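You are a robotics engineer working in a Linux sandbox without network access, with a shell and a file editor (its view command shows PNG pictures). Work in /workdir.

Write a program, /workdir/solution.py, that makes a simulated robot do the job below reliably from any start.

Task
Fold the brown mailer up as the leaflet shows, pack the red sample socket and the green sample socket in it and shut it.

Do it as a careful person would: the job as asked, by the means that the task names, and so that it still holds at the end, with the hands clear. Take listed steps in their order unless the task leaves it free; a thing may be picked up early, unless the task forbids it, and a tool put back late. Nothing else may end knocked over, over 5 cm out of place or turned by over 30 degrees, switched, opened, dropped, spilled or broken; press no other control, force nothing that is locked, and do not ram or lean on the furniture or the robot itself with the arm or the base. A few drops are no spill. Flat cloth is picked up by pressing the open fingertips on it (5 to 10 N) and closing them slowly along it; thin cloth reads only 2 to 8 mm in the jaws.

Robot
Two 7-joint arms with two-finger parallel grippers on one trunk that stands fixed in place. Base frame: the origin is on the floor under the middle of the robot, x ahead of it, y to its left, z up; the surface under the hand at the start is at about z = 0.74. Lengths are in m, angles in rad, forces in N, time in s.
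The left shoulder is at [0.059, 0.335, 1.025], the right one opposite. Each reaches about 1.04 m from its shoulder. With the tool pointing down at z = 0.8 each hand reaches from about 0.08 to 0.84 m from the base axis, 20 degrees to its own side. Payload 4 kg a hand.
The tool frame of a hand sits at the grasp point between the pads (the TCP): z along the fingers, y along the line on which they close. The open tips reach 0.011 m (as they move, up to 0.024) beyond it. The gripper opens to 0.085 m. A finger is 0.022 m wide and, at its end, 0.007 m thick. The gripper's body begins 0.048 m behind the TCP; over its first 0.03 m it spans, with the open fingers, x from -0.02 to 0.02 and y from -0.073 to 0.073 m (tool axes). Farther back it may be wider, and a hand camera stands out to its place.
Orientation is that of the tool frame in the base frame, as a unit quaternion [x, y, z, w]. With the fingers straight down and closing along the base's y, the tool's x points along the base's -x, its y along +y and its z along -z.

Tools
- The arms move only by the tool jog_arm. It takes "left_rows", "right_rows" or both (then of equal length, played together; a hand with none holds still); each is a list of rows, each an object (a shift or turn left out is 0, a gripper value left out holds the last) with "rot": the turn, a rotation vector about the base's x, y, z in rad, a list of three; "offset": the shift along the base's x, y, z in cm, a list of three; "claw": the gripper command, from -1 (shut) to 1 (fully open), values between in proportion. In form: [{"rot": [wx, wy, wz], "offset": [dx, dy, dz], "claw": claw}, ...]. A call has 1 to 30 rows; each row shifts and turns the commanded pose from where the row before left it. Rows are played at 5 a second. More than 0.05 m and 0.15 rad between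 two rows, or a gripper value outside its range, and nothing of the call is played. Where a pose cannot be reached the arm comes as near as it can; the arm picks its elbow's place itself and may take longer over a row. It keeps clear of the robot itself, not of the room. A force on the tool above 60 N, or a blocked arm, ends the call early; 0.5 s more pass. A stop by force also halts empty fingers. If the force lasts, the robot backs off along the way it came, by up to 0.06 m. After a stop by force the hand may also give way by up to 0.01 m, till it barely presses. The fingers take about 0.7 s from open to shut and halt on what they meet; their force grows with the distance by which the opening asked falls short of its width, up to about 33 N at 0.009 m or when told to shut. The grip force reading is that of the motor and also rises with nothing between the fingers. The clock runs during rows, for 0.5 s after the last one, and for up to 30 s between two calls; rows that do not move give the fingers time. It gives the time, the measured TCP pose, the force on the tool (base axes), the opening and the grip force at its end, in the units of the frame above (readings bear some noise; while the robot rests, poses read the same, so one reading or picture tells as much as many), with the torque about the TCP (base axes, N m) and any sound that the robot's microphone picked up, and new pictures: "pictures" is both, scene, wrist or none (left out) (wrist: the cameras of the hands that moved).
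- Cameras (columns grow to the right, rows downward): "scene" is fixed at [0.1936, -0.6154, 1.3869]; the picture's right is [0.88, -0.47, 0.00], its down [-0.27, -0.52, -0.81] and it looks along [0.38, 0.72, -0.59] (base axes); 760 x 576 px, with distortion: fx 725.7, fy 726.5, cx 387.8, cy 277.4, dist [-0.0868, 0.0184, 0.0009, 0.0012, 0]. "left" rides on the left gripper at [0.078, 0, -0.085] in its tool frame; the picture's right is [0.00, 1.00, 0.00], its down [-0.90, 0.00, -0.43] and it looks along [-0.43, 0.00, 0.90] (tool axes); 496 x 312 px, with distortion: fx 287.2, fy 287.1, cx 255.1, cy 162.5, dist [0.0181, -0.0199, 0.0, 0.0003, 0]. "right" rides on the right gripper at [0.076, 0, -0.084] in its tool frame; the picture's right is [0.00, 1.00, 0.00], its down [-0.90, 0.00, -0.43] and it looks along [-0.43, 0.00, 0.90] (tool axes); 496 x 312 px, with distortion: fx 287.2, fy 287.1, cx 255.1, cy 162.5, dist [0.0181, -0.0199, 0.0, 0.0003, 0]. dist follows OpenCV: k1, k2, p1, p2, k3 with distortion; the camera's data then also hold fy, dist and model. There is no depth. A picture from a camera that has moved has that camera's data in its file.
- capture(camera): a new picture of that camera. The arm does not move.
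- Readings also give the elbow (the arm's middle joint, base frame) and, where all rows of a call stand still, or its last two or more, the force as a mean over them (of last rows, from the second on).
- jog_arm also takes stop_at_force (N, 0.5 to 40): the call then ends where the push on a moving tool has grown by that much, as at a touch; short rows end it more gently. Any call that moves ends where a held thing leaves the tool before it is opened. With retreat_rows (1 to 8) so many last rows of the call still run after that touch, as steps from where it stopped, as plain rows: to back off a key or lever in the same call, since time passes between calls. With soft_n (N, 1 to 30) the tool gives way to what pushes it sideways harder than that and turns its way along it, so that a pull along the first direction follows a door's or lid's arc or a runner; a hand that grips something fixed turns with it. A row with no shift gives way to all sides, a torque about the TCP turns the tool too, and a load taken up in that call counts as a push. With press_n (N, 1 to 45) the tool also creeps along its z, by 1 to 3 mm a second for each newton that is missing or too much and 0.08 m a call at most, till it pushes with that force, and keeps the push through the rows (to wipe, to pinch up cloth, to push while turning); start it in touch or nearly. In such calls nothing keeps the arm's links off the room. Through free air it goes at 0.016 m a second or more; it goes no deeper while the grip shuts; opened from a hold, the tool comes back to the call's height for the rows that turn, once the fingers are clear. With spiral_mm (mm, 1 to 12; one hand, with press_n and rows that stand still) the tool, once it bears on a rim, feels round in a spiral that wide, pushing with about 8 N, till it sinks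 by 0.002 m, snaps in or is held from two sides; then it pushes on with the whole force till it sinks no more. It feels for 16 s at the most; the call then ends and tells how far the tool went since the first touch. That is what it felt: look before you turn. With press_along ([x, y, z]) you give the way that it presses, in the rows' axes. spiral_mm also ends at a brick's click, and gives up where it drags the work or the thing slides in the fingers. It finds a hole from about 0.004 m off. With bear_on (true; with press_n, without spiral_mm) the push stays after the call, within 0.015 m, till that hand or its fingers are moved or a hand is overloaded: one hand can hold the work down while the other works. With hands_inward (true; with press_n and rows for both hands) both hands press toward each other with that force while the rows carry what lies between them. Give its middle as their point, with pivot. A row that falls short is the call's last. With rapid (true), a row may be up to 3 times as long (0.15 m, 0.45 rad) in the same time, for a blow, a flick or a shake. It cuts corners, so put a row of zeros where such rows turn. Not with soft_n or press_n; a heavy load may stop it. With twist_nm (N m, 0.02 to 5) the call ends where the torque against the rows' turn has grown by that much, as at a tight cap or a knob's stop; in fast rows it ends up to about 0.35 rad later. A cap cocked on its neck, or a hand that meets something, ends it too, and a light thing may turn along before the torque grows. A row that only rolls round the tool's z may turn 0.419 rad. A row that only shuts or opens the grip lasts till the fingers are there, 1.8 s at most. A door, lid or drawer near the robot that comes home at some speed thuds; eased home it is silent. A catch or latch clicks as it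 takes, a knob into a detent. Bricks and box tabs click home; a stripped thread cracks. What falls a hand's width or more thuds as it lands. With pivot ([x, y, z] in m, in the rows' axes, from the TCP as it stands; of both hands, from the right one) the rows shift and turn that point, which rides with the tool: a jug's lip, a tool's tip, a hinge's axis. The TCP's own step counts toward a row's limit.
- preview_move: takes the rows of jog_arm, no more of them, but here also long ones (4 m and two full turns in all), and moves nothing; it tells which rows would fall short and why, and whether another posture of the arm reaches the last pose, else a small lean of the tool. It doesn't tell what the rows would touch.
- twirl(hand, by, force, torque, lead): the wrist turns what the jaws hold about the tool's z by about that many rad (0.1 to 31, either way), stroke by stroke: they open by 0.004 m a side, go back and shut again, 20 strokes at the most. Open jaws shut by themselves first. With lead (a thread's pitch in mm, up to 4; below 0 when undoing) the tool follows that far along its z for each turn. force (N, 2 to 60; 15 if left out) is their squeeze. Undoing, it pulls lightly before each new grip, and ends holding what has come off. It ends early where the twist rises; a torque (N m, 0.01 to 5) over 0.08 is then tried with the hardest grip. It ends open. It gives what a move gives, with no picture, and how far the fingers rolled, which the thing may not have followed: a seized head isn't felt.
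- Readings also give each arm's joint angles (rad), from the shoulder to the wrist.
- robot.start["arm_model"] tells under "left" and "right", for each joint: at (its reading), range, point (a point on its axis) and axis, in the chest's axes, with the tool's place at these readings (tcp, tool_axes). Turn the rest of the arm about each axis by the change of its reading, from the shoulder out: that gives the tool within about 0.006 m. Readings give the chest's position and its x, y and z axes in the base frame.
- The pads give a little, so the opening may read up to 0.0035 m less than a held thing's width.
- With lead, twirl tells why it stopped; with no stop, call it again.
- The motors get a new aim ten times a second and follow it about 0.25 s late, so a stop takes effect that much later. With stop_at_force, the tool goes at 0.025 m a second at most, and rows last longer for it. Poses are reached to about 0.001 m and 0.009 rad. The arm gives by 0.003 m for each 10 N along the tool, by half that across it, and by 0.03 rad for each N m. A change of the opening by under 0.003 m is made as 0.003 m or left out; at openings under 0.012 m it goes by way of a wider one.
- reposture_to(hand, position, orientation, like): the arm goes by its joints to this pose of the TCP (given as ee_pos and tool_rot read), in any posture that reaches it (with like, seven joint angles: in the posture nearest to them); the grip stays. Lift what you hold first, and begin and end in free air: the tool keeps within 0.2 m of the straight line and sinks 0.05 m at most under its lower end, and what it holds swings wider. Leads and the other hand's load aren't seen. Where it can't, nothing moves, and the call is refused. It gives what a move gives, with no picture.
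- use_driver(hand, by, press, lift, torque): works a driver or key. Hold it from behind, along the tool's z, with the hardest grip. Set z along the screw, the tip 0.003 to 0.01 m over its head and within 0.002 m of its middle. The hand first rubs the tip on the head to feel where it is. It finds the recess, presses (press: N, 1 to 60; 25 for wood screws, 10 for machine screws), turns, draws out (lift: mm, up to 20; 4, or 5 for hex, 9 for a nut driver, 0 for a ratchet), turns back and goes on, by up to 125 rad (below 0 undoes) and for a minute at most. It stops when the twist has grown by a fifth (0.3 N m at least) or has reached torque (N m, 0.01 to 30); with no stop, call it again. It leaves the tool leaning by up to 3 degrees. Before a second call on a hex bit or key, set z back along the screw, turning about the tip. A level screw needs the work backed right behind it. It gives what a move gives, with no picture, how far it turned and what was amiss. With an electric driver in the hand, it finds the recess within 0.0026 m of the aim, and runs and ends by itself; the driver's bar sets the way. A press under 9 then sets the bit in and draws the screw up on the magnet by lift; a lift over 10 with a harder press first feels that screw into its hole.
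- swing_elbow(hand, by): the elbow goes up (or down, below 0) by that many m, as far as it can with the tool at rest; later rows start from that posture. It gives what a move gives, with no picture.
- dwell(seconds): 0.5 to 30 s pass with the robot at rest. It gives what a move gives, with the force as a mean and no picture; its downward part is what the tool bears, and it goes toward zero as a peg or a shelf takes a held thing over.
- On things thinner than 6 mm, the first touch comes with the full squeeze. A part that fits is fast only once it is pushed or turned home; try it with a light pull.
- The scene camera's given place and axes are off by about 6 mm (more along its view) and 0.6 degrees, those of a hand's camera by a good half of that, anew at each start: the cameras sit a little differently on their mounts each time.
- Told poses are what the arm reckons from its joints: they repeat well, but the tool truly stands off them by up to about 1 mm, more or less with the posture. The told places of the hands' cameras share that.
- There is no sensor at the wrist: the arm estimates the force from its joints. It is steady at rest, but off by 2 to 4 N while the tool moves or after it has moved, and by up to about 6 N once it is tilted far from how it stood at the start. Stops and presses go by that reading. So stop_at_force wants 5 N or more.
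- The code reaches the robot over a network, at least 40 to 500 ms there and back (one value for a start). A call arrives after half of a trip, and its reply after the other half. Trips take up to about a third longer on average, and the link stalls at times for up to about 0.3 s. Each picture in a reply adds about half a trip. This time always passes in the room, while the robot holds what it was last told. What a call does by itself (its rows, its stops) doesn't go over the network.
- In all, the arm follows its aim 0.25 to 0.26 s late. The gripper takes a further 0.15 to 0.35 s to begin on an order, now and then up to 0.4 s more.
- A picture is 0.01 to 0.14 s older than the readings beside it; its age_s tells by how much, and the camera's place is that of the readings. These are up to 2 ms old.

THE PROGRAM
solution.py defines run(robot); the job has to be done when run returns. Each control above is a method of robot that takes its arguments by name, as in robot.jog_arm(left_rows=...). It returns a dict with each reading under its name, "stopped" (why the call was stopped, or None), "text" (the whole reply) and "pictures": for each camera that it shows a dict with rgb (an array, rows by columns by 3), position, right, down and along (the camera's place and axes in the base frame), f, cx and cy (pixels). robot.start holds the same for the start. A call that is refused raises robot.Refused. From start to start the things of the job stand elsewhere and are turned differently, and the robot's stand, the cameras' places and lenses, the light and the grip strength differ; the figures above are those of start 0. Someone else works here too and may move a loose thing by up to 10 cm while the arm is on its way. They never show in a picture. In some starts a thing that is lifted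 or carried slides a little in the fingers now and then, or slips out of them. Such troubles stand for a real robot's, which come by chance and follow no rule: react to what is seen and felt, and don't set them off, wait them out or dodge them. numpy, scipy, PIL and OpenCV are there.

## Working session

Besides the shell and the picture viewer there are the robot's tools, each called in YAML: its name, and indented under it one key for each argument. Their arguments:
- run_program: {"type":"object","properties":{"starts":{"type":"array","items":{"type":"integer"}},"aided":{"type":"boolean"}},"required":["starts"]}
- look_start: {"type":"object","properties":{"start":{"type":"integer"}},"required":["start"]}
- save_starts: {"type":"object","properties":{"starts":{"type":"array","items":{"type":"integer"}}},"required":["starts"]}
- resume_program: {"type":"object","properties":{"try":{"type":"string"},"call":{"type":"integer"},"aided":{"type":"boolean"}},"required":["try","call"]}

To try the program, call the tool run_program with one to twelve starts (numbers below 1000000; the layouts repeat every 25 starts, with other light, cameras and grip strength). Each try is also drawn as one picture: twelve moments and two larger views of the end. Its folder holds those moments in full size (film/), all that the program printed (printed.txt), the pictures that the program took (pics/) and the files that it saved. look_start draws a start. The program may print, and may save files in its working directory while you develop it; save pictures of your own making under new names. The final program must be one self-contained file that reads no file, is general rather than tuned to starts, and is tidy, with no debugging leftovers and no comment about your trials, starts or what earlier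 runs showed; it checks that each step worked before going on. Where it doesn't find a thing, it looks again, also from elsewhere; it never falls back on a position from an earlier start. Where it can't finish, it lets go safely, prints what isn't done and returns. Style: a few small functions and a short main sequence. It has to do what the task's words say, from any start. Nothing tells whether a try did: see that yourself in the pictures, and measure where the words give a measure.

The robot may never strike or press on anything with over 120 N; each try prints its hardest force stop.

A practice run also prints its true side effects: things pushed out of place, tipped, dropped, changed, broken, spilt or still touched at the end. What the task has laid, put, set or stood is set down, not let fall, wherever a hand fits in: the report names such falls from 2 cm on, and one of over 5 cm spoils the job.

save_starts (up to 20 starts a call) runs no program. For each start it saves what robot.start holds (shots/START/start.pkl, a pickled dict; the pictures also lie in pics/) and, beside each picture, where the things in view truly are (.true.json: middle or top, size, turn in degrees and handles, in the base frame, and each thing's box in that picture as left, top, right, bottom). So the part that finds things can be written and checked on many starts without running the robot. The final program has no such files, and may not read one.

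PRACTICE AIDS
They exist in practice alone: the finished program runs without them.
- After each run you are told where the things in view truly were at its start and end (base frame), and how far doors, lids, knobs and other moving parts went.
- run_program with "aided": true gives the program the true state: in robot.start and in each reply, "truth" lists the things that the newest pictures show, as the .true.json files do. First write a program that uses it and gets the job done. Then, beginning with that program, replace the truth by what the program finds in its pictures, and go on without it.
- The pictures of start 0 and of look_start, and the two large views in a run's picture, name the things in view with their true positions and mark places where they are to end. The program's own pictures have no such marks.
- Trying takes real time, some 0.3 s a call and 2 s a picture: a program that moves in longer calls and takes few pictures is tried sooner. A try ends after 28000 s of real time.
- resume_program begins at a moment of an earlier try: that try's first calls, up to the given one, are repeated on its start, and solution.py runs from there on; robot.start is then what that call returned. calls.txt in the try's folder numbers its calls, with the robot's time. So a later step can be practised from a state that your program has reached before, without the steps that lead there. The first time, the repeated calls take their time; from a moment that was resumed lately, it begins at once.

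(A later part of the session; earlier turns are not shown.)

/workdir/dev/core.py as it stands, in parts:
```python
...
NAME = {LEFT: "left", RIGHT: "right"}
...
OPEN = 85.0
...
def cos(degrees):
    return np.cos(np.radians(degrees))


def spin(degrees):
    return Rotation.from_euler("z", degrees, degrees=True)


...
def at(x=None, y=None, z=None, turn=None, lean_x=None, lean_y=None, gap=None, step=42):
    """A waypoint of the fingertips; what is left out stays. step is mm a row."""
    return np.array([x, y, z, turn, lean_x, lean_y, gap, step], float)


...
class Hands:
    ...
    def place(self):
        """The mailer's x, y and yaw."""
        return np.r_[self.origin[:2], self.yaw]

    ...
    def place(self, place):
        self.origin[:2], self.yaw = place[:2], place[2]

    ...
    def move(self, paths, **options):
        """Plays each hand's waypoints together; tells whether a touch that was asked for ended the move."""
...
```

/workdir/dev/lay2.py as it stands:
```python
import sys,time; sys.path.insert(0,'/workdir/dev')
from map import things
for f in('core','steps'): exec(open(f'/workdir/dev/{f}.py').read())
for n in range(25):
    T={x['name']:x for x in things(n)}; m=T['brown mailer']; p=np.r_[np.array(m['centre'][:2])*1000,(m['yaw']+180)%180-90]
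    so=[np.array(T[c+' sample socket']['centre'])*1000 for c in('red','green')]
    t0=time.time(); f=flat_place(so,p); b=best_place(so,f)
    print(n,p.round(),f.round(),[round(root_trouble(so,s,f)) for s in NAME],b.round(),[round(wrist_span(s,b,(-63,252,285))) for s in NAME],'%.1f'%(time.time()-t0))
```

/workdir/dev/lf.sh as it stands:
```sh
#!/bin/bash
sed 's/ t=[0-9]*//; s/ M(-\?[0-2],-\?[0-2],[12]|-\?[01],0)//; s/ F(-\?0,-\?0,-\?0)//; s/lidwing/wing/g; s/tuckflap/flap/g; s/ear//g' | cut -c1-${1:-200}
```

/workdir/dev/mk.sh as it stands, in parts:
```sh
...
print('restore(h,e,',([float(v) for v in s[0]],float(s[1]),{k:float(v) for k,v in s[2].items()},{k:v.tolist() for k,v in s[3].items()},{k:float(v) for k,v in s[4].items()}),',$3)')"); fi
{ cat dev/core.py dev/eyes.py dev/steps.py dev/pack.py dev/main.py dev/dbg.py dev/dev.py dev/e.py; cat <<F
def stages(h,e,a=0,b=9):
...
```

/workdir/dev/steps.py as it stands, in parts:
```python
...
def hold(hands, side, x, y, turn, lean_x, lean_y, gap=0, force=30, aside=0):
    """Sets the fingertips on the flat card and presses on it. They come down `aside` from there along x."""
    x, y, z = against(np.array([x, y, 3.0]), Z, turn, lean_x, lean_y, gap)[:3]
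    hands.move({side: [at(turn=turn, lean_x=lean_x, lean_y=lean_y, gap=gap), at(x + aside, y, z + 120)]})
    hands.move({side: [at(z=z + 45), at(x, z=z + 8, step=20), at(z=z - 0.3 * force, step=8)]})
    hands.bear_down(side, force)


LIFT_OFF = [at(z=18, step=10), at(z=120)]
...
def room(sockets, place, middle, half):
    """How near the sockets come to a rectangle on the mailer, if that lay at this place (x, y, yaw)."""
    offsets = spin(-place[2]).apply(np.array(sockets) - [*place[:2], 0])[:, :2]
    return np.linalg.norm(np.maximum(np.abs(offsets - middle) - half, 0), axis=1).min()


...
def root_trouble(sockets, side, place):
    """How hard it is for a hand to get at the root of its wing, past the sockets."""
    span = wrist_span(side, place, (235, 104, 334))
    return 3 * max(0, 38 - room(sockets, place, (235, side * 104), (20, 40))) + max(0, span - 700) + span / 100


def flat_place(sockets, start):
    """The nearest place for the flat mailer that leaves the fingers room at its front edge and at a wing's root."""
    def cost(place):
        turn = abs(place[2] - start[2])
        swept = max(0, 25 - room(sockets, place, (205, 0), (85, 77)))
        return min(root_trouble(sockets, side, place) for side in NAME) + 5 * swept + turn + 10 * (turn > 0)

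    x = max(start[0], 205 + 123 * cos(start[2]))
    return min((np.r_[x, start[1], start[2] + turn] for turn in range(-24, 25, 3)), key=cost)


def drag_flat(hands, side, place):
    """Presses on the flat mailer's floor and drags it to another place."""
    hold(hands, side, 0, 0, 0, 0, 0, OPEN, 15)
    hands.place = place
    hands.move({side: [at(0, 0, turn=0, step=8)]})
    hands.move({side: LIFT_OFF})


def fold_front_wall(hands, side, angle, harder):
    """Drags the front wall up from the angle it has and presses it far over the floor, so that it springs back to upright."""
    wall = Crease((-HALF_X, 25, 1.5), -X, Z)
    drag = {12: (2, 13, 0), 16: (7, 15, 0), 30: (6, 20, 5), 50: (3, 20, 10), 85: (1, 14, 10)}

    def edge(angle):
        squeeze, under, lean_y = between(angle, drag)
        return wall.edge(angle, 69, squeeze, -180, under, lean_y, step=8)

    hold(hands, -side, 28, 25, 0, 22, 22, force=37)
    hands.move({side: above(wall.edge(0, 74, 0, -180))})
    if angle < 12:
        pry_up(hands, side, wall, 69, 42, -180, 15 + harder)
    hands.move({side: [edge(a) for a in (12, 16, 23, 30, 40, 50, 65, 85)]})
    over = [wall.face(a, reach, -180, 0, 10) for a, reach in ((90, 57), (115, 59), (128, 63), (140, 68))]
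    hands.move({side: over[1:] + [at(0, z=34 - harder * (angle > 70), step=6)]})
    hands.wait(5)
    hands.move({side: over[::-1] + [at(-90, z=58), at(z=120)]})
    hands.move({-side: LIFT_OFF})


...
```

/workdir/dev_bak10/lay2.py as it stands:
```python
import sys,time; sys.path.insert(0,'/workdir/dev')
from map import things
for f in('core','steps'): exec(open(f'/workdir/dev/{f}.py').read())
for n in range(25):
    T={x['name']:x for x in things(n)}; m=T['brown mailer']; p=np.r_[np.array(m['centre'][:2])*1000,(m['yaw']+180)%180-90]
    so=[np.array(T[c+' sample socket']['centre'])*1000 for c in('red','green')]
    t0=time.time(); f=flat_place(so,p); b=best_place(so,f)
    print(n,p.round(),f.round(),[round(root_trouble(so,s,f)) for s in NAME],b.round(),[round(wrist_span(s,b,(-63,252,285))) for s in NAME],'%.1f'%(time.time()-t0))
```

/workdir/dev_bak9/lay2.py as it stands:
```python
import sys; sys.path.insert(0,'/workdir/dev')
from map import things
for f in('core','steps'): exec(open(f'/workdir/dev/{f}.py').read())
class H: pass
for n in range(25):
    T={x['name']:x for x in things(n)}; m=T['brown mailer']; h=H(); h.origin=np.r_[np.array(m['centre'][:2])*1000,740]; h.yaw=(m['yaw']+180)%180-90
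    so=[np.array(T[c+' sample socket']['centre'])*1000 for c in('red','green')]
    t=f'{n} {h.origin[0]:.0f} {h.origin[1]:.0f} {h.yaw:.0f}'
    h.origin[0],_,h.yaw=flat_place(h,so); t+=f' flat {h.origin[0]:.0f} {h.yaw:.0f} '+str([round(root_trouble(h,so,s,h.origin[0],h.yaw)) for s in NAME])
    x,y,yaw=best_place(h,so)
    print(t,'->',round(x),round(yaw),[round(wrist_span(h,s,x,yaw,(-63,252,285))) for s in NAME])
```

```bash
cd /workdir; python3 - <<'E'
s=open('dev/steps.py').read()
a=s.index('def flat_place'); b=s.index('def fold_front_wall')
new='''def flat_place(sockets, start):
    """The nearest place for the flat mailer that leaves the fingers room at its front edge and at a wing's root."""
    def cost(place):
        swept = sum(max(0, min(36, room(sockets, start, *part)) - room(sockets, place, *part))
                    for part in (((0, 0), (55, 239)), ((49, 0), (172, 142)), ((259, 0), (31, 78))))
        too_near = max(0, 205 + 123 * cos(place[2]) - place[0])
        way = np.linalg.norm(place - start)
        return min(root_trouble(sockets, side, place) for side in NAME) + 5 * (swept + too_near) + way / 4 + 10 * (way > 0)

    return min((start + [x, y, 0] for x in range(-48, 49, 8) for y in range(-48, 49, 8)), key=cost)


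def drag_flat(hands, side, place):
    """Presses on the flat mailer's floor and drags it to another place."""
    hold(hands, side, 0, 0, 0, 0, 0, OPEN, 15)
    hands.place = place
    hands.move({side: [at(0, 0, step=6), at()]})
    hands.move({side: LIFT_OFF})


'''
open('dev/steps.py','w').write(s[:a]+new+s[b:])
s=open('dev/lay2.py').read()
s=s.replace("[round(root_trouble(so,s,f)) for s in NAME]","[round(root_trouble(so,s,p)) for s in NAME],[round(root_trouble(so,s,f)) for s in NAME],[spin(-p[2]).apply(x-[*p[:2],0])[:2].round().astype(int).tolist() for x in so]")
open('dev/lay2.py','w').write(s)
E
python3 dev/lay2.py | cut -c1-150
```

```text
0 [390.  28.   1.] [390.  28.   1.] [6, 6] [6, 6] [[137, 225], [221, -252]] [430.  28.   4.] [297, 343] 0.1
1 [349.  32.  -7.] [349.  32.  -7.] [6, 6] [6, 6] [[239, 234], [270, -216]] [419.  32.  -4.] [318, 304] 0.1
2 [396.  13. -11.] [396.  13. -11.] [6, 6] [6, 6] [[201, 299], [210, -198]] [426.  13.  -5.] [333, 300] 0.1
3 [367. 206.  22.] [351. 190.  22.] [66, 86] [5, 63] [[273, 103], [-20, -321]] [411. 190.   4.] [290, 408] 0.1
4 [327.  96.  -4.] [327.  96.  -4.] [5, 6] [5, 6] [[109, 224], [154, -224]] [347.  96.   2.] [217, 293] 0.1
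5 [395.  37.   4.] [395.  37.   4.] [6, 6] [6, 6] [[143, 225], [115, -239]] [405.  37.  -2.] [295, 300] 0.1
6 [465.  51.   4.] [465.  51.   4.] [7, 22] [7, 22] [[220, 186], [225, -305]] [465.  51.   4.] [328, 384] 0.1
7 [419. -62. -12.] [419. -62. -12.] [10, 41] [10, 41] [[123, 236], [270, -165]] [449. -62.  -6.] [380, 302] 0.1
8 [507.  11.   0.] [491.  27.   0.] [26, 34] [7, 24] [[163, 215], [122, -255]] [491.  27.   0.] [373, 385] 0.1
9 [451. 112. -15.] [451. 112. -15.] [7, 7] [7, 7] [[106, 249], [243, -192]] [451. 112.   0.] [330, 382] 0.1
10 [467. -87.   2.] [467. -87.   2.] [19, 7] [19, 7] [[134, 237], [265, -226]] [467. -87.   2.] [378, 354] 0.1
11 [325.  25.  11.] [325.  25.  11.] [5, 6] [5, 6] [[312, 151], [149, -298]] [415.  25.  -1.] [303, 309] 0.1
12 [447.  80.  -8.] [447.  80.  -8.] [7, 7] [7, 7] [[88, 244], [242, -225]] [447.  80.  -8.] [361, 339] 0.1
13 [484. -17. -30.] [468.   7. -30.] [88, 33] [63, 6] [[56, 276], [225, -173]] [468.   7.  -6.] [379, 335] 0.1
14 [432.  62. -28.] [432.  62. -28.] [7, 6] [7, 6] [[248, 221], [305, -181]] [432.  62.  -4.] [328, 329] 0.1
15 [436.  19. -15.] [436.  19. -15.] [7, 6] [7, 6] [[111, 280], [194, -234]] [436.  19.  -6.] [346, 308] 0.1
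16 [449. -38.  -4.] [449. -38.  -4.] [7, 6] [7, 6] [[125, 305], [167, -211]] [449. -38.  -4.] [364, 314] 0.1
17 [404. -44. -10.] [404. -44. -10.] [7, 6] [7, 6] [[128, 329], [290, -170]] [424. -44.  -1.] [331, 300] 0.1
18 [303.  88. -11.] [327.  88. -11.] [5, 5] [6, 38] [[112, 288], [305, -144]] [367.  88.   1.] [241, 302] 0.1
19 [415.  22.   4.] [415.  22.   4.] [120, 7] [120, 7] [[247, 129], [102, -326]] [435.  22.   4.] [303, 346] 0.1
20 [399.  31.   0.] [399.  31.   0.] [6, 6] [6, 6] [[226, 282], [165, -254]] [419.  31.   0.] [302, 318] 0.1
21 [488. -19.  14.] [488. -19.  14.] [7, 43] [7, 43] [[326, 228], [128, -238]] [488. -19.   5.] [361, 393] 0.1
22 [336.  31. -16.] [336.  31. -16.] [6, 5] [6, 5] [[160, 312], [296, -184]] [416.  31.  -4.] [315, 301] 0.1
23 [493. -79.  15.] [493. -79.  15.] [7, 30] [7, 30] [[224, 259], [175, -200]] [493. -79.   3.] [394, 384] 0.1
24 [410.  29.  24.] [410.  29.  24.] [5, 18] [5, 18] [[348, 115], [116, -289]] [430.  29.   3.] [300, 339] 0.1
```

```bash
cd /workdir; grep -n -B12 -A8 "blocked" runs/048_start197/log.txt | cut -c1-330 | grep -v "truth" | head -50; grep -c . runs/048_start197/calls.txt; grep -i "block" runs/048_start197/calls.txt | head -3
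```

```text
255-#276 socket t=636 r(-1,37,125) F(-1,1,0) j-63,66,87 M(-1,-1,1|-0,0) 
256-#277  t=638 l(-10,150,250) F(1,-2,1) j-74,62,137 r(-10,150,250) F(0,-1,-1) j-92,61,100 M(-1,-1,1|-0,0) 
257-#280  t=644 l(-10,150,251) F(-1,-1,0) j-28,62,-10 r(-10,149,250) F(-1,-1,0) j-44,54,-33 M(-1,-1,1|-0,0) 
258-LOOK #282 pack_socket green (431,27,-4) e(1,0,0.6) [90,91,-2]
260-  find green 0 (427,-8) e(0.1,0.7)
261-  joints [-16, 17, -28, 101, -14, 62, -10] [-20, 16, -44, 106, -9, 54, -33]
262-#283 front t=651 l(-52,8,42) F(-0,-1,12) j-8,36,-136 o42.4 M(-1,-0,1|-1,0) 
263-#284 grip0 t=652 l(-54,9,41) F(-2,1,15) j-8,37,-136 o3.2 M(-0,-0,1|-1,0) 
264-#285 front t=653 l(-53,9,41) F(-3,1,18) j-8,37,-136 o3.2 M(-0,-0,1|-1,0) 
265-#286 flap t=659 r(55,52,205) F(-2,-1,2) j-83,20,96 M(1,-0,1|-1,0) 
266-#287 grip0 t=660 r(55,52,205) F(-2,-2,2) j-83,20,96 o2.8 M(1,-0,1|-1,0) 
267:#288 flap t=667 r(30,54,174) F(-4,-2,0) j-89,23,156 o3.2 M(3,-2,1|-1,0) flap=92 the right upper arm leant on something, up to 65 N | hardest press of base, trunk or arm so far: 64 N | stopped in row 25 (right hand): the arm was blocked (upper arm on something outside); the comman
268:STOPPED flap R stopped in row 25 (right hand): the arm was blocked (upper arm on something outside); the commanded pose is now the measured one
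269-#289 grip19 t=668 l(-53,8,40) F(-1,-1,1) j-8,36,-135 M(9,-3,2|-1,0) lid=4 flap=88 hardest press of base, trunk or arm so far: 64 N
270-#290 grip19 t=669 r(29,54,175) F(-4,-1,4) j-89,24,156 M(10,-2,1|-1,0) flap=75 hardest press of base, trunk or arm so far: 64 N
271-#291 off t=672 l(-55,9,149) F(-0,-2,0) j-9,53,-132 M(23,12,1|-8,0) lid=8 flap=66 hardest press of base, trunk or arm so far: 64 N
272-#292 off t=673 r(29,164,176) F(-2,-2,2) j-94,43,161 M(23,12,1|-8,0) lid=1 flap=49 hardest press of base, trunk or arm so far: 64 N
273-#293  t=675 r(29,164,340) F(-3,-1,0) j-109,38,146 M(23,12,1|-8,0) hardest press of base, trunk or arm so far: 64 N
274-NOTE reposture [36, 25, -9, 102, 5, 53, -132] [-67, 117, -94, 114, 40, 43, 161]
275-#295  t=685 l(-9,150,251) F(-1,-0,-0) j-26,62,-10 r(-10,150,250) F(0,1,0) j-49,53,140 M(23,12,1|-8,0) hardest press of base, trunk or arm so far: 64 N
276-#298  t=691 l(-10,150,251) F(-0,-2,1) j-71,61,140 r(-10,150,250) F(-1,-0,2) j-16,55,-23 M(23,12,1|-8,0) hardest press of base, trunk or arm so far: 64 N
351
```

```bash
cd /workdir; for d in runs/048_* runs/046_start15[47]; do echo "== $d $(grep 'LOOK.*pack_socket green' $d/log.txt | tail -1 | cut -c1-60)"; grep -E "^#[0-9]+ (flap|wing|lid) " $d/log.txt | sed 's/ t=[0-9]*//; s/ F([^)]*)//g; s/ M(.*//' | tr '\n' ';' | cut -c1-900; echo; grep -A1 -E "LOOK.* (flap|wing) " $d/log.txt >/dev/null; awk '/LOOK.*pack_socket green/{f=1} f' $d/log.txt | grep -E "joints|NOTE" | cut -c1-100; done; sed -n 1,40p dev/kin.py
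```

```text
== runs/048_start176 LOOK #268 pack_socket green (421,28,-7) e(1,1,0.2) [90,91,-1
#273 flap r(55,52,205) j-31,63,176;#275 flap r(27,51,173) j-80,12,176 o3.2;#276 flap r(34,51,195) j-81,11,142 o2.8;#278 flap r(34,171,195) j-81,32,141;#291 wing l(110,122,128) j-50,57,120;#292 wing l(46,48,129) j-53,41,124;#293 wing l(51,47,128) j-54,41,124;#295 wing l(44,168,128) j-49,58,124;#308 wing r(110,122,128) j-70,23,94;#309 wing r(44,48,128) j-70,5,92;#310 wing r(52,46,127) j-70,6,92;#312 wing r(45,170,129) j-69,22,97;#323 lid r(55,170,240) j-53,72,36 l(-3,96,69) j-13,35,-58 o73.2;#324 lid r(27,10,154) j-46,69,17;#325 lid r(-15,10,90) j-34,48,-11;#326 lid r(-17,10,86) j-33,48,-12;#327 lid r(-37,11,86) j-40,52,1;#328 lid r(-45,10,66) j-39,49,-3;#330 lid r(-47,10,139) j-44,59,4;#332 lid l(-4,170,151) j-8,53,-60;

  joints [-42, 31, -72, 101, 12, 62, 141] [17, 8, -1, 111, -23, 55, -22]
  joints [-39, 28, -65, 101, 6, 61, 147] [-14, 11, -36, 110, -14, 53, -30]
  joints [-12, 16, -22, 102, -16, 63, -6] [-41, 32, -85, 109, 22, 54, 108]
== runs/048_start177 LOOK #273 pack_socket green (444,9,-7) e(1,0,0.4) [91,91,-2]
#280 flap r(55,52,204) j-59,36,156;#282 flap r(27,51,173) j-83,19,176 o3.2;#283 flap r(35,52,195) j-82,18,140 o2.9;#285 flap r(34,170,195) j-83,38,139;#298 wing l(110,122,127) j-52,56,115;#299 wing l(47,49,128) j-56,40,120;#300 wing l(50,46,128) j-56,40,120;#302 wing l(44,170,128) j-52,55,120;#315 wing r(111,122,128) j-69,31,96;#316 wing r(45,49,128) j-70,14,94;#317 wing r(50,46,129) j-70,14,94;#319 wing r(45,170,128) j-69,30,100;#330 lid r(55,171,242) j-49,74,42 l(-7,93,71) j-12,35,-62 o73.4;#331 lid r(27,9,154) j-44,69,22;#332 lid r(-15,10,90) j-32,46,-5;#333 lid r(-17,10,86) j-32,46,-6 o54.7;#334 lid r(-37,12,86) j-39,51,7;#335 lid r(-45,10,66) j-37,48,3;#337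 lid r(-47,11,139) j-43,58,9;#339 lid l(-7,171,151) j-7,52,-63;

NOTE reposture [-37, 58, -101, 97, 46, 78, 108] [-5, 12, -22, 107, -17, 55, -24]
  joints [-34, 31, -65, 97, 10, 62, 142] [-15, 13, -35, 107, -13, 54, -28]
  joints [-8, 19, -21, 98, -15, 63, -10] [-41, 34, -83, 106, 23, 57, 112]
== runs/048_start178 

== runs/048_start180 LOOK #264 pack_socket green (401,38,-4) e(2,1,0.0) [91,91,-2
#282 flap r(54,52,204) j-50,47,157;#284 flap r(26,51,172) j-85,24,176 o3.2;#285 flap r(35,52,195) j-84,23,137 o2.8;#287 flap r(33,171,195) j-84,42,140;#300 wing l(110,122,128) j-57,47,116;#301 wing l(45,49,128) j-61,31,118;#302 wing l(52,46,128) j-61,31,118;#304 wing l(45,170,127) j-56,47,121;#317 wing r(111,122,128) j-70,34,95;#318 wing r(46,48,129) j-71,16,92;#319 wing r(52,46,129) j-71,17,92;#321 wing r(45,170,128) j-70,32,95;#332 lid r(54,170,240) j-52,75,42 l(-3,95,69) j-24,26,-65 o74.8;#333 lid r(28,10,155) j-45,70,24;#334 lid r(-15,10,90) j-33,46,-4;#335 lid r(-17,10,85) j-33,45,-5;#336 lid r(-37,11,86) j-41,52,8;#337 lid r(-45,10,66) j-39,48,4;#339 lid r(-48,11,139) j-44,58,11;#341 lid l(-4,170,150) j-18,46,-65;

  joints [-47, 25, -72, 107, 6, 59, 144] [16, 8, -3, 111, -22, 55, -22]
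  joints [-19, 12, -29, 107, -16, 60, -11] [-18, 17, -44, 104, -8, 55, 145]
  joints [-49, 27, -76, 107, 10, 58, 137] [-11, 15, -35, 105, -12, 56, -26]
  joints [-21, 13, -32, 107, -15, 60, -12] [-36, 37, -85, 104, 26, 59, 111]
== runs/048_start181 

== runs/048_start184 

== runs/048_start185 LOOK #257 pack_socket green (470,-86,0) e(-1,1,0.5) mis0.005
#261 flap l(55,51,205) j-83,24,101;#263 flap l(27,52,172) j-94,28,163 o3.3;#264 flap l(35,52,195) j-89,23,131 o2.7;#266 flap l(34,171,195) j-89,39,133;#282 wing l(111,121,127) j-72,34,89;#283 wing l(46,49,129) j-72,18,87;#284 wing l(51,46,128) j-72,19,87;#286 wing l(45,170,128) j-72,31,90;#299 wing r(109,122,128) j-46,62,120;#300 wing r(45,48,129) j-51,46,125;#301 wing r(51,46,127) j-51,47,124;#303 wing r(45,170,129) j-46,62,125;#314 lid r(55,170,241) j-34,73,68 l(-4,93,70) j-21,25,-85 o72.9;#315 lid r(27,10,154) j-33,64,46;#316 lid r(-15,9,90) j-20,31,19;#317 lid r(-17,10,85) j-19,30,18;#318 lid r(-38,11,86) j-29,42,32;#319 lid r(-46,10,66) j-26,37,29;#321 lid r(-48,10,139) j-32,49,36;#323 lid l(-4,170,151) j-17,40,-83;

  joints [0, 23, -30, 94, -8, 57, -33] [-40, 25, -54, 98, 0, 62, -20]
NOTE reposture [0, 22, -30, 94, -8, 56, -33] [-49, 57, -101, 98, 43, 79, 112]
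  joints [1, 22, -29, 94, -8, 57, -34] [-44, 29, -62, 98, 7, 63, 149]
== runs/048_start188 LOOK #271 pack_socket green (485,-20,-8) e(0,0,0.5) [90,90,-
#275 flap l(56,53,205) j-79,49,105;#277 flap l(26,52,172) j-98,50,176 o3.2;#278 flap l(35,52,195) j-89,47,139 o2.9;#280 flap l(34,168,195) j-90,64,141;#294 wing l(110,122,128) j-71,58,96;#295 wing l(46,49,128) j-71,41,94;#296 wing l(51,46,128) j-71,41,94;#298 wing l(45,170,128) j-71,56,98;#311 wing r(110,122,127) j-45,46,129;#312 wing r(47,49,129) j-53,29,135;#313 wing r(51,46,128) j-53,30,135;#315 wing r(44,170,128) j-46,44,134;#326 lid r(55,169,241) j-27,73,55 l(-5,95,70) j-18,38,-75 o74.4;#327 lid r(27,10,155) j-25,67,38;#328 lid r(-14,10,90) j-13,39,13 o57.3;#329 lid r(-16,10,87) j-13,37,12 o55.2;#330 lid r(-36,10,85) j-21,47,25;#331 lid r(-44,10,66) j-20,43,22;#333 lid r(-47,10,138) j-24,54,27;#335 lid l(-6,170,150) j-15,53,-73;

  joints [-11, 27, -34, 88, -5, 65, -19] [-6, 15, -18, 102, -16, 58, -21]
  joints [-10, 27, -33, 88, -6, 65, -19] [-35, 25, -60, 101, 5, 56, 134]
  joints [-10, 27, -33, 88, -6, 65, -20] [-29, 22, -50, 100, -1, 56, 140]
== runs/048_start193 

== runs/048_start194 LOOK #282 pack_socket green (440,20,6) e(1,-0,0.1) mis0.015 
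#286 flap r(55,51,204) j-62,47,131;#288 flap r(27,51,172) j-92,41,175 o3.2;#289 flap r(34,52,195) j-85,39,142 o2.9;#291 flap r(34,171,196) j-86,56,142;#304 wing l(110,121,127) j-54,40,123;#305 wing l(45,48,128) j-61,21,128;#306 wing l(51,46,128) j-61,21,127;#308 wing l(46,169,128) j-54,39,128;#321 wing r(110,122,128) j-68,49,100;#322 wing r(45,49,129) j-69,32,98;#323 wing r(52,46,128) j-69,33,98;#325 wing r(45,170,128) j-68,48,101;#336 lid r(55,170,240) j-47,77,54 l(-5,93,71) j-23,21,-68 o75.6;#337 lid r(28,9,154) j-44,70,34;#338 lid r(-15,10,91) j-32,42,7;#339 lid r(-18,10,87) j-32,41,6 o54.8;#340 lid r(-39,11,87) j-39,50,20;#341 lid r(-46,11,66) j-37,46,17;#343 lid r(-49,10,140) j-44,57,22;#345 lid l(-5,170,150) j-16,41,-69;

  joints [-12, 11, -24, 108, -17, 57, -18] [-2, 18, -20, 98, -15, 61, -14]
  joints [-42, 21, -67, 107, 2, 55, 136] [-12, 20, -33, 98, -10, 60, -18]
  joints [-14, 12, -26, 108, -17, 56, -19] [-35, 42, -82, 97, 27, 65, 122]
== runs/048_start197 LOOK #282 pack_socket green (431,27,-4) e(1,0,0.6) [90,91,-2
#286 flap r(55,52,205) j-83,20,96;#288 flap r(30,54,174) j-89,23,156 o3.2;#304 wing l(110,121,128) j-53,68,113;#305 wing l(46,49,128) j-55,52,115;#306 wing l(52,45,128) j-56,52,115;#308 wing l(44,170,127) j-53,67,116;#321 wing r(109,122,128) j-53,28,138;#322 wing r(45,49,129) j-69,2,147;#323 wing r(52,46,128) j-68,4,147;#325 wing r(46,170,128) j-55,24,145;#336 lid r(55,170,240) j-28,71,43 l(-4,96,69) j-10,43,-58 o72.8;#337 lid r(28,10,154) j-25,68,26;#338 lid r(-15,10,90) j-14,45,2;#339 lid r(-17,9,85) j-13,44,1;#340 lid r(-37,10,86) j-22,50,13;#341 lid r(-46,10,66) j-20,46,11;#343 lid r(-47,10,139) j-24,57,15;#345 lid l(-6,171,150) j-6,59,-59;

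  joints [-16, 17, -28, 101, -14, 62, -10] [-20, 16, -44, 106, -9, 54, -33]
NOTE reposture [36, 25, -9, 102, 5, 53, -132] [-67, 117, -94, 114, 40, 43, 161]
  joints [-41, 30, -71, 101, 11, 61, 140] [2, 11, -16, 107, -18, 55, -23]
  joints [-11, 23, -22, 92, -12, 68, -3] [-21, 16, -49, 107, -5, 50, 130]
== runs/048_start198 LOOK #270 pack_socket green (493,-76,2) e(-0,1,0.4) [91,91,-
#274 flap l(55,51,205) j-91,27,83;#276 flap l(27,51,172) j-103,34,153 o3.2;#277 flap l(34,51,195) j-95,27,117 o2.9;#279 flap l(34,170,194) j-98,43,121;#293 wing l(111,124,129) j-82,37,74;#294 wing l(46,48,129) j-77,20,68;#295 wing l(52,46,127) j-77,21,68;#297 wing l(45,169,128) j-80,34,74;#310 wing r(108,122,128) j-79,64,91;#311 wing r(47,48,128) j-77,47,87;#312 wing r(52,47,128) j-78,48,87;#314 wing r(45,171,128) j-79,64,92;#325 lid r(55,170,240) j-60,82,56 l(-3,92,71) j-25,26,-95 o73.6;#326 lid r(27,9,154) j-55,73,36;#327 lid r(-15,10,90) j-45,43,8;#328 lid r(-17,10,86) j-45,43,6 o54.7;#329 lid r(-38,11,85) j-51,53,20;#330 lid r(-45,10,66) j-48,49,17;#332 lid r(-48,10,139) j-56,59,24;#334 lid l(-5,170,150) j-25,40,-91;

  joints [-24, 51, -90, 91, 44, 70, 98] [-32, 28, -47, 93, 0, 65, -19]
  joints [-9, 27, -41, 92, 0, 57, -40] [-45, 55, -95, 92, 42, 78, 118]
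  joints [-10, 27, -43, 92, 1, 57, -41] [-45, 54, -94, 92, 40, 77, 120]
== runs/046_start154 LOOK #288 pack_socket green (340,94,2) e(1,-1,0.2) mis0.005 
#308 flap r(56,52,205) j-70,24,144;#310 flap r(27,51,172) j-88,18,163 o3.2;#311 flap r(34,52,195) j-85,14,133 o2.9;#313 flap r(33,171,196) j-86,33,133;#326 wing l(109,122,128) j-35,63,134;#327 wing l(46,48,129) j-41,48,142;#328 wing l(51,46,128) j-40,48,141;#330 wing l(46,169,128) j-34,63,140;#343 wing r(109,122,128) j-71,28,91;#344 wing r(46,49,128) j-71,11,88;#345 wing r(52,46,128) j-71,11,88;#347 wing r(44,170,127) j-72,25,91;#358 lid r(55,170,240) j-46,77,39 l(-6,96,68) j-13,33,-51 o72.8;#359 lid r(27,10,155) j-42,74,23;#360 lid r(-14,9,89) j-31,51,-2;#361 lid r(-16,9,85) j-30,50,-3;#362 lid r(-37,10,85) j-37,56,8;#363 lid r(-45,9,66) j-36,52,6;#365 lid r(-47,10,139) j-41,63,11;#367 lid l(-7,171,151) j-5,52,-54;

NOTE reposture [-107, 1, -100, 120, -21, 64, 5] [28, 7, -3, 112, -22, 53, -26]
  joints [-18, 11, -17, 107, -18, 64, 0] [-14, 23, -54, 101, 2, 53, 129]
  joints [-45, 17, -51, 107, -8, 61, 164] [1, 17, -31, 102, -11, 53, -34]
  joints [-20, 12, -19, 107, -19, 64, 1] [-24, 37, -79, 100, 27, 58, 106]
== runs/046_start157 LOOK #294 pack_socket green (442,-61,-5) e(0,-1,-0.6) [90,89
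#298 flap l(55,53,204) j-83,33,99;#300 flap l(27,52,173) j-98,37,163 o3.2;#301 flap l(34,52,195) j-91,33,129 o2.8;#303 flap l(33,170,195) j-93,50,132;#317 wing l(111,124,130) j-74,43,90;#318 wing l(45,48,128) j-73,26,87;#319 wing l(52,46,128) j-73,27,87;#321 wing l(45,169,128) j-74,40,91;#334 wing r(109,123,128) j-41,52,133;#335 wing r(46,48,129) j-49,35,140;#336 wing r(51,46,128) j-48,36,141;#338 wing r(45,171,128) j-41,52,138;#349 lid r(55,170,240) j-36,70,59 l(-3,94,70) j-23,28,-80 o73.1;#350 lid r(27,10,154) j-33,62,36;#351 lid r(-15,10,90) j-19,34,6;#353 lid r(-19,10,85) j-19,33,6;#354 lid r(-38,10,87) j-29,41,21;#355 lid r(-45,10,66) j-27,38,17;#357 lid r(-48,10,139) j-33,50,25;#358 lid l(-4,170,149) j-21,44,-77;

  joints [-28, 45, -85, 95, 33, 66, 112] [-16, 11, -21, 108, -18, 60, -11]
  joints [-9, 22, -37, 96, -7, 58, -28] [-45, 19, -59, 107, -3, 57, 150]
  joints [-8, 22, -37, 96, -7, 58, -27] [-41, 17, -54, 107, -6, 58, 152]
"""Arm kinematics from arm_model; margin of a tool pose over the elbow's circle."""
import numpy as np,pickle
from scipy.spatial.transform import Rotation as Rot
S=pickle.load(open('/workdir/shots/0/start.pkl','rb')); AM=S['arm_model']; CH=np.array(S['chest position'])
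def rod(a,t):
    K=np.array([[0,-a[2],a[1]],[a[2],0,-a[0]],[-a[1],a[0],0]]); return np.eye(3)+np.sin(t)*K+(1-np.cos(t))*K@K
class Arm:
    def __init__(s,h):
        m=AM[h]; s.at=np.array(m['at']); s.rng=np.array(m['range']); s.pt=np.array(m['point'])+CH; s.ax=np.array(m['axis']); s.ax/=np.linalg.norm(s.ax,axis=1,keepdims=True)
        s.tcp=np.array(m['tcp'])+CH; s.T=np.array(m['tool_axes']).T
    def fk(s,q):
        R=np.eye(3); t=np.zeros(3); pts=[]; axs=[]
        for i in range(7):
            pts.append(R@s.pt[i]+t); axs.append(R@s.ax[i]); Q=rod(axs[-1],q[i]-s.at[i]); R=Q@R; t=Q@(t-pts[-1])+pts[-1]
        return R@s.tcp+t,R@s.T,np.array(pts),np.array(axs)
    def ik(s,p,R,q,n=40):
        q=q.copy(); mid=s.rng.mean(1); half=(s.rng[:,1]-s.rng[:,0])/2
        for _ in range(n):
            t,T,pts,axs=s.fk(q); e=np.r_[p-t,.3*Rot.from_matrix(R@T.T).as_rotvec()]
            J=np.r_[np.cross(axs,t-pts).T,.3*axs.T]; Ji=J.T@np.linalg.inv(J@J.T+1e-4*np.eye(6))
            u=(q-mid)/half; g=-.15*u**9-.02*(q-s.at)*[1,1,1,0,0,0,0]
            q=np.clip(q+np.clip(Ji@e+(np.eye(7)-np.linalg.pinv(J)@J)@g,-.3,.3),*s.rng.T)
        return q,np.linalg.norm(e),pts
```

```bash
cd /workdir; wc -l dev/*.py; cat dev/core.py
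```

```text
    13 dev/cam.py
   241 dev/core.py
   156 dev/core_v2.py
    44 dev/dbg.py
    74 dev/dev.py
    50 dev/e.py
    20 dev/e1.py
    24 dev/e2.py
    29 dev/e3.py
    18 dev/e4.py
   339 dev/eyes.py
    23 dev/kin.py
     7 dev/lay.py
     8 dev/lay2.py
     8 dev/lay3.py
    77 dev/lib0.py
    22 dev/loc.py
    96 dev/main.py
    23 dev/map.py
     9 dev/mkformed.py
    38 dev/off.py
    83 dev/pack.py
    15 dev/sheet.py
   203 dev/sim.py
   363 dev/steps.py
   151 dev/steps_v1.py
   239 dev/steps_v2.py
    79 dev/x.py
  2452 total
from contextlib import suppress

import cv2
import numpy as np
from scipy.ndimage import binary_fill_holes
from scipy.spatial.transform import Rotation

LEFT, RIGHT = 1, -1
NAME = {LEFT: "left", RIGHT: "right"}
FIELDS = ("x", "y", "z", "turn", "lean_x", "lean_y", "gap")
OPEN = 85.0
TABLE = 740.0
X, Y, Z = np.eye(3)
SHOULDER = np.array([59.0, 335.0, 1025.0])
POSTURE = np.array([-5, 24, -48, 84, 20, 70, 145])


class Failed(Exception):
    """A step did not work."""


def sin(degrees):
    return np.sin(np.radians(degrees))


def cos(degrees):
    return np.cos(np.radians(degrees))


def spin(degrees):
    return Rotation.from_euler("z", degrees, degrees=True)


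def attitude(turn, lean_x, lean_y):
    """Fingers down, the camera's side turned from x, the wrist leaning toward x and y."""
    lean = Rotation.from_rotvec([-lean_y, lean_x, 0], degrees=True)
    return lean * spin(turn) * Rotation.from_quat([1, 0, 0, 0])


def finger_length(gap):
    """How far the fingertips stand beyond the TCP at this opening."""
    return np.sqrt(57.5 ** 2 - (gap / 2 - 5.5) ** 2) - 33


def at(x=None, y=None, z=None, turn=None, lean_x=None, lean_y=None, gap=None, step=42):
    """A waypoint of the fingertips; what is left out stays. step is mm a row."""
    return np.array([x, y, z, turn, lean_x, lean_y, gap, step], float)


def against(point, normal, turn, lean_x, lean_y, gap=0, step=12):
    """The waypoint at which the fingertips' corner touches a face at this point."""
    axes = attitude(turn, lean_x, lean_y).as_matrix()[:, :2]
    facing = np.asarray(normal, float) @ axes
    tip = point + axes @ (np.clip(3 * facing, -1, 1) * [11, gap / 2 + 6.6])
    return at(*tip, turn, lean_x, lean_y, gap, step)


class Hands:
    """Moves both hands in the mailer's frame, with y counted toward each hand's own side."""

    def __init__(self, robot):
        self.robot = robot
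        self.state = dict(robot.start)
        self.origin = np.array([400.0, 0.0, TABLE])
        self.yaw = 0.0
        self.heard = ""
        self.gap = {side: self.opening(side) for side in NAME}
        self.goal = {side: self.measured(side) for side in NAME}
        self.aim = dict(self.goal)
        self.heading = {side: -side * 180.0 for side in NAME}

    @property
    def place(self):
        """The mailer's x, y and yaw."""
        return np.r_[self.origin[:2], self.yaw]

    @place.setter
    def place(self, place):
        self.origin[:2], self.yaw = place[:2], place[2]

    def measured(self, side):
        return (np.array(self.state[NAME[side] + "_ee_pos"]) * 1000,
                Rotation.from_quat(self.state[NAME[side] + "_tool_rot"]))

    def opening(self, side):
        return self.state[NAME[side] + "_opening"] * 1000

    def force(self, side):
        return spin(-self.yaw).apply(self.state[NAME[side] + "_ft_force"]) * [1, side, 1]

    def local(self, point, side=LEFT):
        """A point of the base frame in the mailer's frame."""
        return spin(-self.yaw).apply(point - self.origin) * [1, side, 1]

    def span(self, side, x, y):
        """How far a place on the mailer lies from a shoulder, seen from above."""
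        return np.linalg.norm((self.local(SHOULDER * [1, side, 1], side) - [x, y, 0])[:2])

    def to_base(self, side, pose):
        x, y, z, turn, lean_x, lean_y, gap = pose
        tool = spin(self.yaw) * attitude(side * turn, lean_x, side * lean_y)
        tip = self.origin + spin(self.yaw).apply([x, side * y, z])
        return tip - tool.apply([0, 0, finger_length(gap)]), tool

    def from_base(self, side, tcp, tool, gap):
        tip = self.local(tcp + tool.apply([0, 0, finger_length(gap)]), side)
        tool = spin(-self.yaw) * tool
        up = tool.apply([0, 0, -1])
        lean_x, lean_y = np.degrees(up[:2] / np.sinc(np.arccos(np.clip(up[2], -1, 1)) / np.pi))
        turn = (attitude(0, lean_x, lean_y).inv() * tool).as_rotvec(degrees=True)[2]
        last = self.heading[side] - self.yaw
        turn = last + (-turn - last + 180) % 360 - 180
        return np.array([*tip, side * turn, lean_x, side * lean_y, gap])

    def tip(self, side):
        return self.from_base(side, *self.measured(side), self.opening(side))

    def within_reach(self, side, pose):
        """Leans the hand as far as it takes to keep the wrist at a distance that the arm can span."""
        pose = pose.copy()
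        for _ in range(40):
            tcp, tool = self.to_base(side, pose)
            arm = tcp - tool.apply([0, 0, 310]) - SHOULDER * [1, side, 1]
            span = np.linalg.norm(arm)
            if 265 < span < 715:
                break
            outward = spin(-self.yaw).apply(arm)[:2] * [1, side] / np.linalg.norm(arm[:2])
            pose[4:6] += outward * np.sign(500 - span)
        return pose

    def rows(self, side, path):
        pose = self.from_base(side, *self.goal[side], self.gap[side])
        tcp, tool = self.aim[side]
        rows = []
        for waypoint in path:
            goal = self.within_reach(side, np.where(np.isnan(waypoint[:7]), pose, waypoint[:7]))
            change = goal - pose
            swing = np.linalg.norm(change[4:6]) + abs(change[3])
            count = int(np.ceil(max(np.linalg.norm(change[:3]) / waypoint[7], swing / 7.5, abs(change[6]) / 20, 1)))
            for i in range(1, count + 1):
                next_tcp, next_tool = self.to_base(side, pose + change * i / count)
                rows.append({"offset": list((next_tcp - tcp) / 10),
                             "rot": list((next_tool * tool.inv()).as_rotvec()),
                             "claw": float(np.clip((pose[6] + change[6] * i / count) / OPEN * 2 - 1, -1, 1))})
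                tcp, tool = next_tcp, next_tool
            pose = goal
        self.aim[side] = self.goal[side] = tcp, tool
        self.gap[side] = pose[6]
        self.heading[side] = side * pose[3] + self.yaw
        return rows

    def note(self, reply):
        self.state.update(reply)
        self.heard += reply["text"]

    def move(self, paths, **options):
        """Plays each hand's waypoints together; tells whether a touch that was asked for ended the move."""
        rows = {side: self.rows(side, path) for side, path in paths.items()}
        count = max(map(len, rows.values()))
        for first in range(0, count, 30):
            batch = {NAME[side] + "_rows": (own + [{}] * count)[first:min(first + 30, count)]
                     for side, own in rows.items()}
            self.note(self.robot.jog_arm(**batch, **options))
            stopped = self.state["stopped"]
            if stopped or "out of reach" in self.state["text"]:
                self.settle(*NAME)
                if stopped and "left the tool" in stopped:
                    return self.move({side: self.remainder(side, path) for side, path in paths.items()}, **options)
                if stopped and options:
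                    return True
                raise Failed(stopped or "a hand cannot reach its place")
        for side in paths:
            if self.tip(side)[2] > 100 and np.linalg.norm(self.force(side)) < 7:
                self.aim[side] = self.measured(side)
        return False

    def remainder(self, side, path):
        """The waypoints that still lie ahead of a hand that was stopped on its way."""
        places = [self.tip(side)[:3]]
        for waypoint in path:
            places.append(np.where(np.isnan(waypoint[:3]), places[-1], waypoint[:3]))
        return path[np.argmin(np.linalg.norm(places[1:] - places[0], axis=1)):]

    def back_off(self):
        """Loosens the grip of the hands that are down at the work and draws them back along their fingers."""
        self.settle(*NAME)
        low = [side for side in NAME if self.tip(side)[2] < 215]
        for side in low:
            self.grip(side, min(self.opening(side) + 16, OPEN))
        for side in low:
            tip = self.tip(side)
            back = attitude(*tip[3:6]).apply([0, 0, -1])
            with suppress(Failed):
                self.move({side: [at(*tip[:3] + 110 * back, step=20)]})
        self.ready()

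    def grip(self, side, gap):
        """Opens or shuts the fingers where they are and tells their opening once they have stopped."""
        self.gap[side] = gap
        for _ in range(3):
            before = self.opening(side)
            self.note(self.robot.jog_arm(**{NAME[side] + "_rows": [{"claw": gap / OPEN * 2 - 1}]}))
            if self.state["stopped"]:
                self.settle(*NAME)
            if self.opening(side) > gap - 4 and (before < gap or self.opening(side) < before - 2):
                break
        return self.opening(side)

    def bear_down(self, side, force):
        """Deepens a hand's press until it bears on the work with this force."""
        for _ in range(4):
            missing = force - self.force(side)[2]
            if missing < 4:
                return
            depth = self.from_base(side, *self.goal[side], self.gap[side])[2]
            self.move({side: [at(z=depth - min(missing / 2.4, 9), step=6)]})
        if self.force(side)[2] < force / 2:
            raise Failed("the hand found nothing to press on")

    def ready(self):
        """Brings an arm whose joints have wound up back to its usual posture, high above the work."""
        for side in sorted(NAME, key=lambda side: -side * self.aim[side][0][1]):
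            usual = np.r_[POSTURE[:6], -25 - side * self.heading[side]]
            if np.abs(np.degrees(self.state[NAME[side] + "_joint angles"]) - usual).max() > 50:
                with suppress(Failed):
                    self.move({side: [at(z=340)]})
                self.note(self.robot.reposture_to(hand=NAME[side], position=[0.45, side * 0.24, 1.11],
                                                  orientation=[0, 1, 0, 0], like=list(np.radians(POSTURE))))
                self.heading[side] = -side * 180.0
                self.settle(side)
                if self.tip(side)[1] < 150:
                    with suppress(Failed):
                        self.move({side: [at(-10, 190, turn=-150)]})

    def settle(self, *sides):
        """Takes the measured pose of hands that are free as their aim."""
        for side in sides:
            self.aim[side] = self.goal[side] = self.measured(side)

    def wait(self, seconds):
        self.note(self.robot.dwell(seconds=seconds))
```

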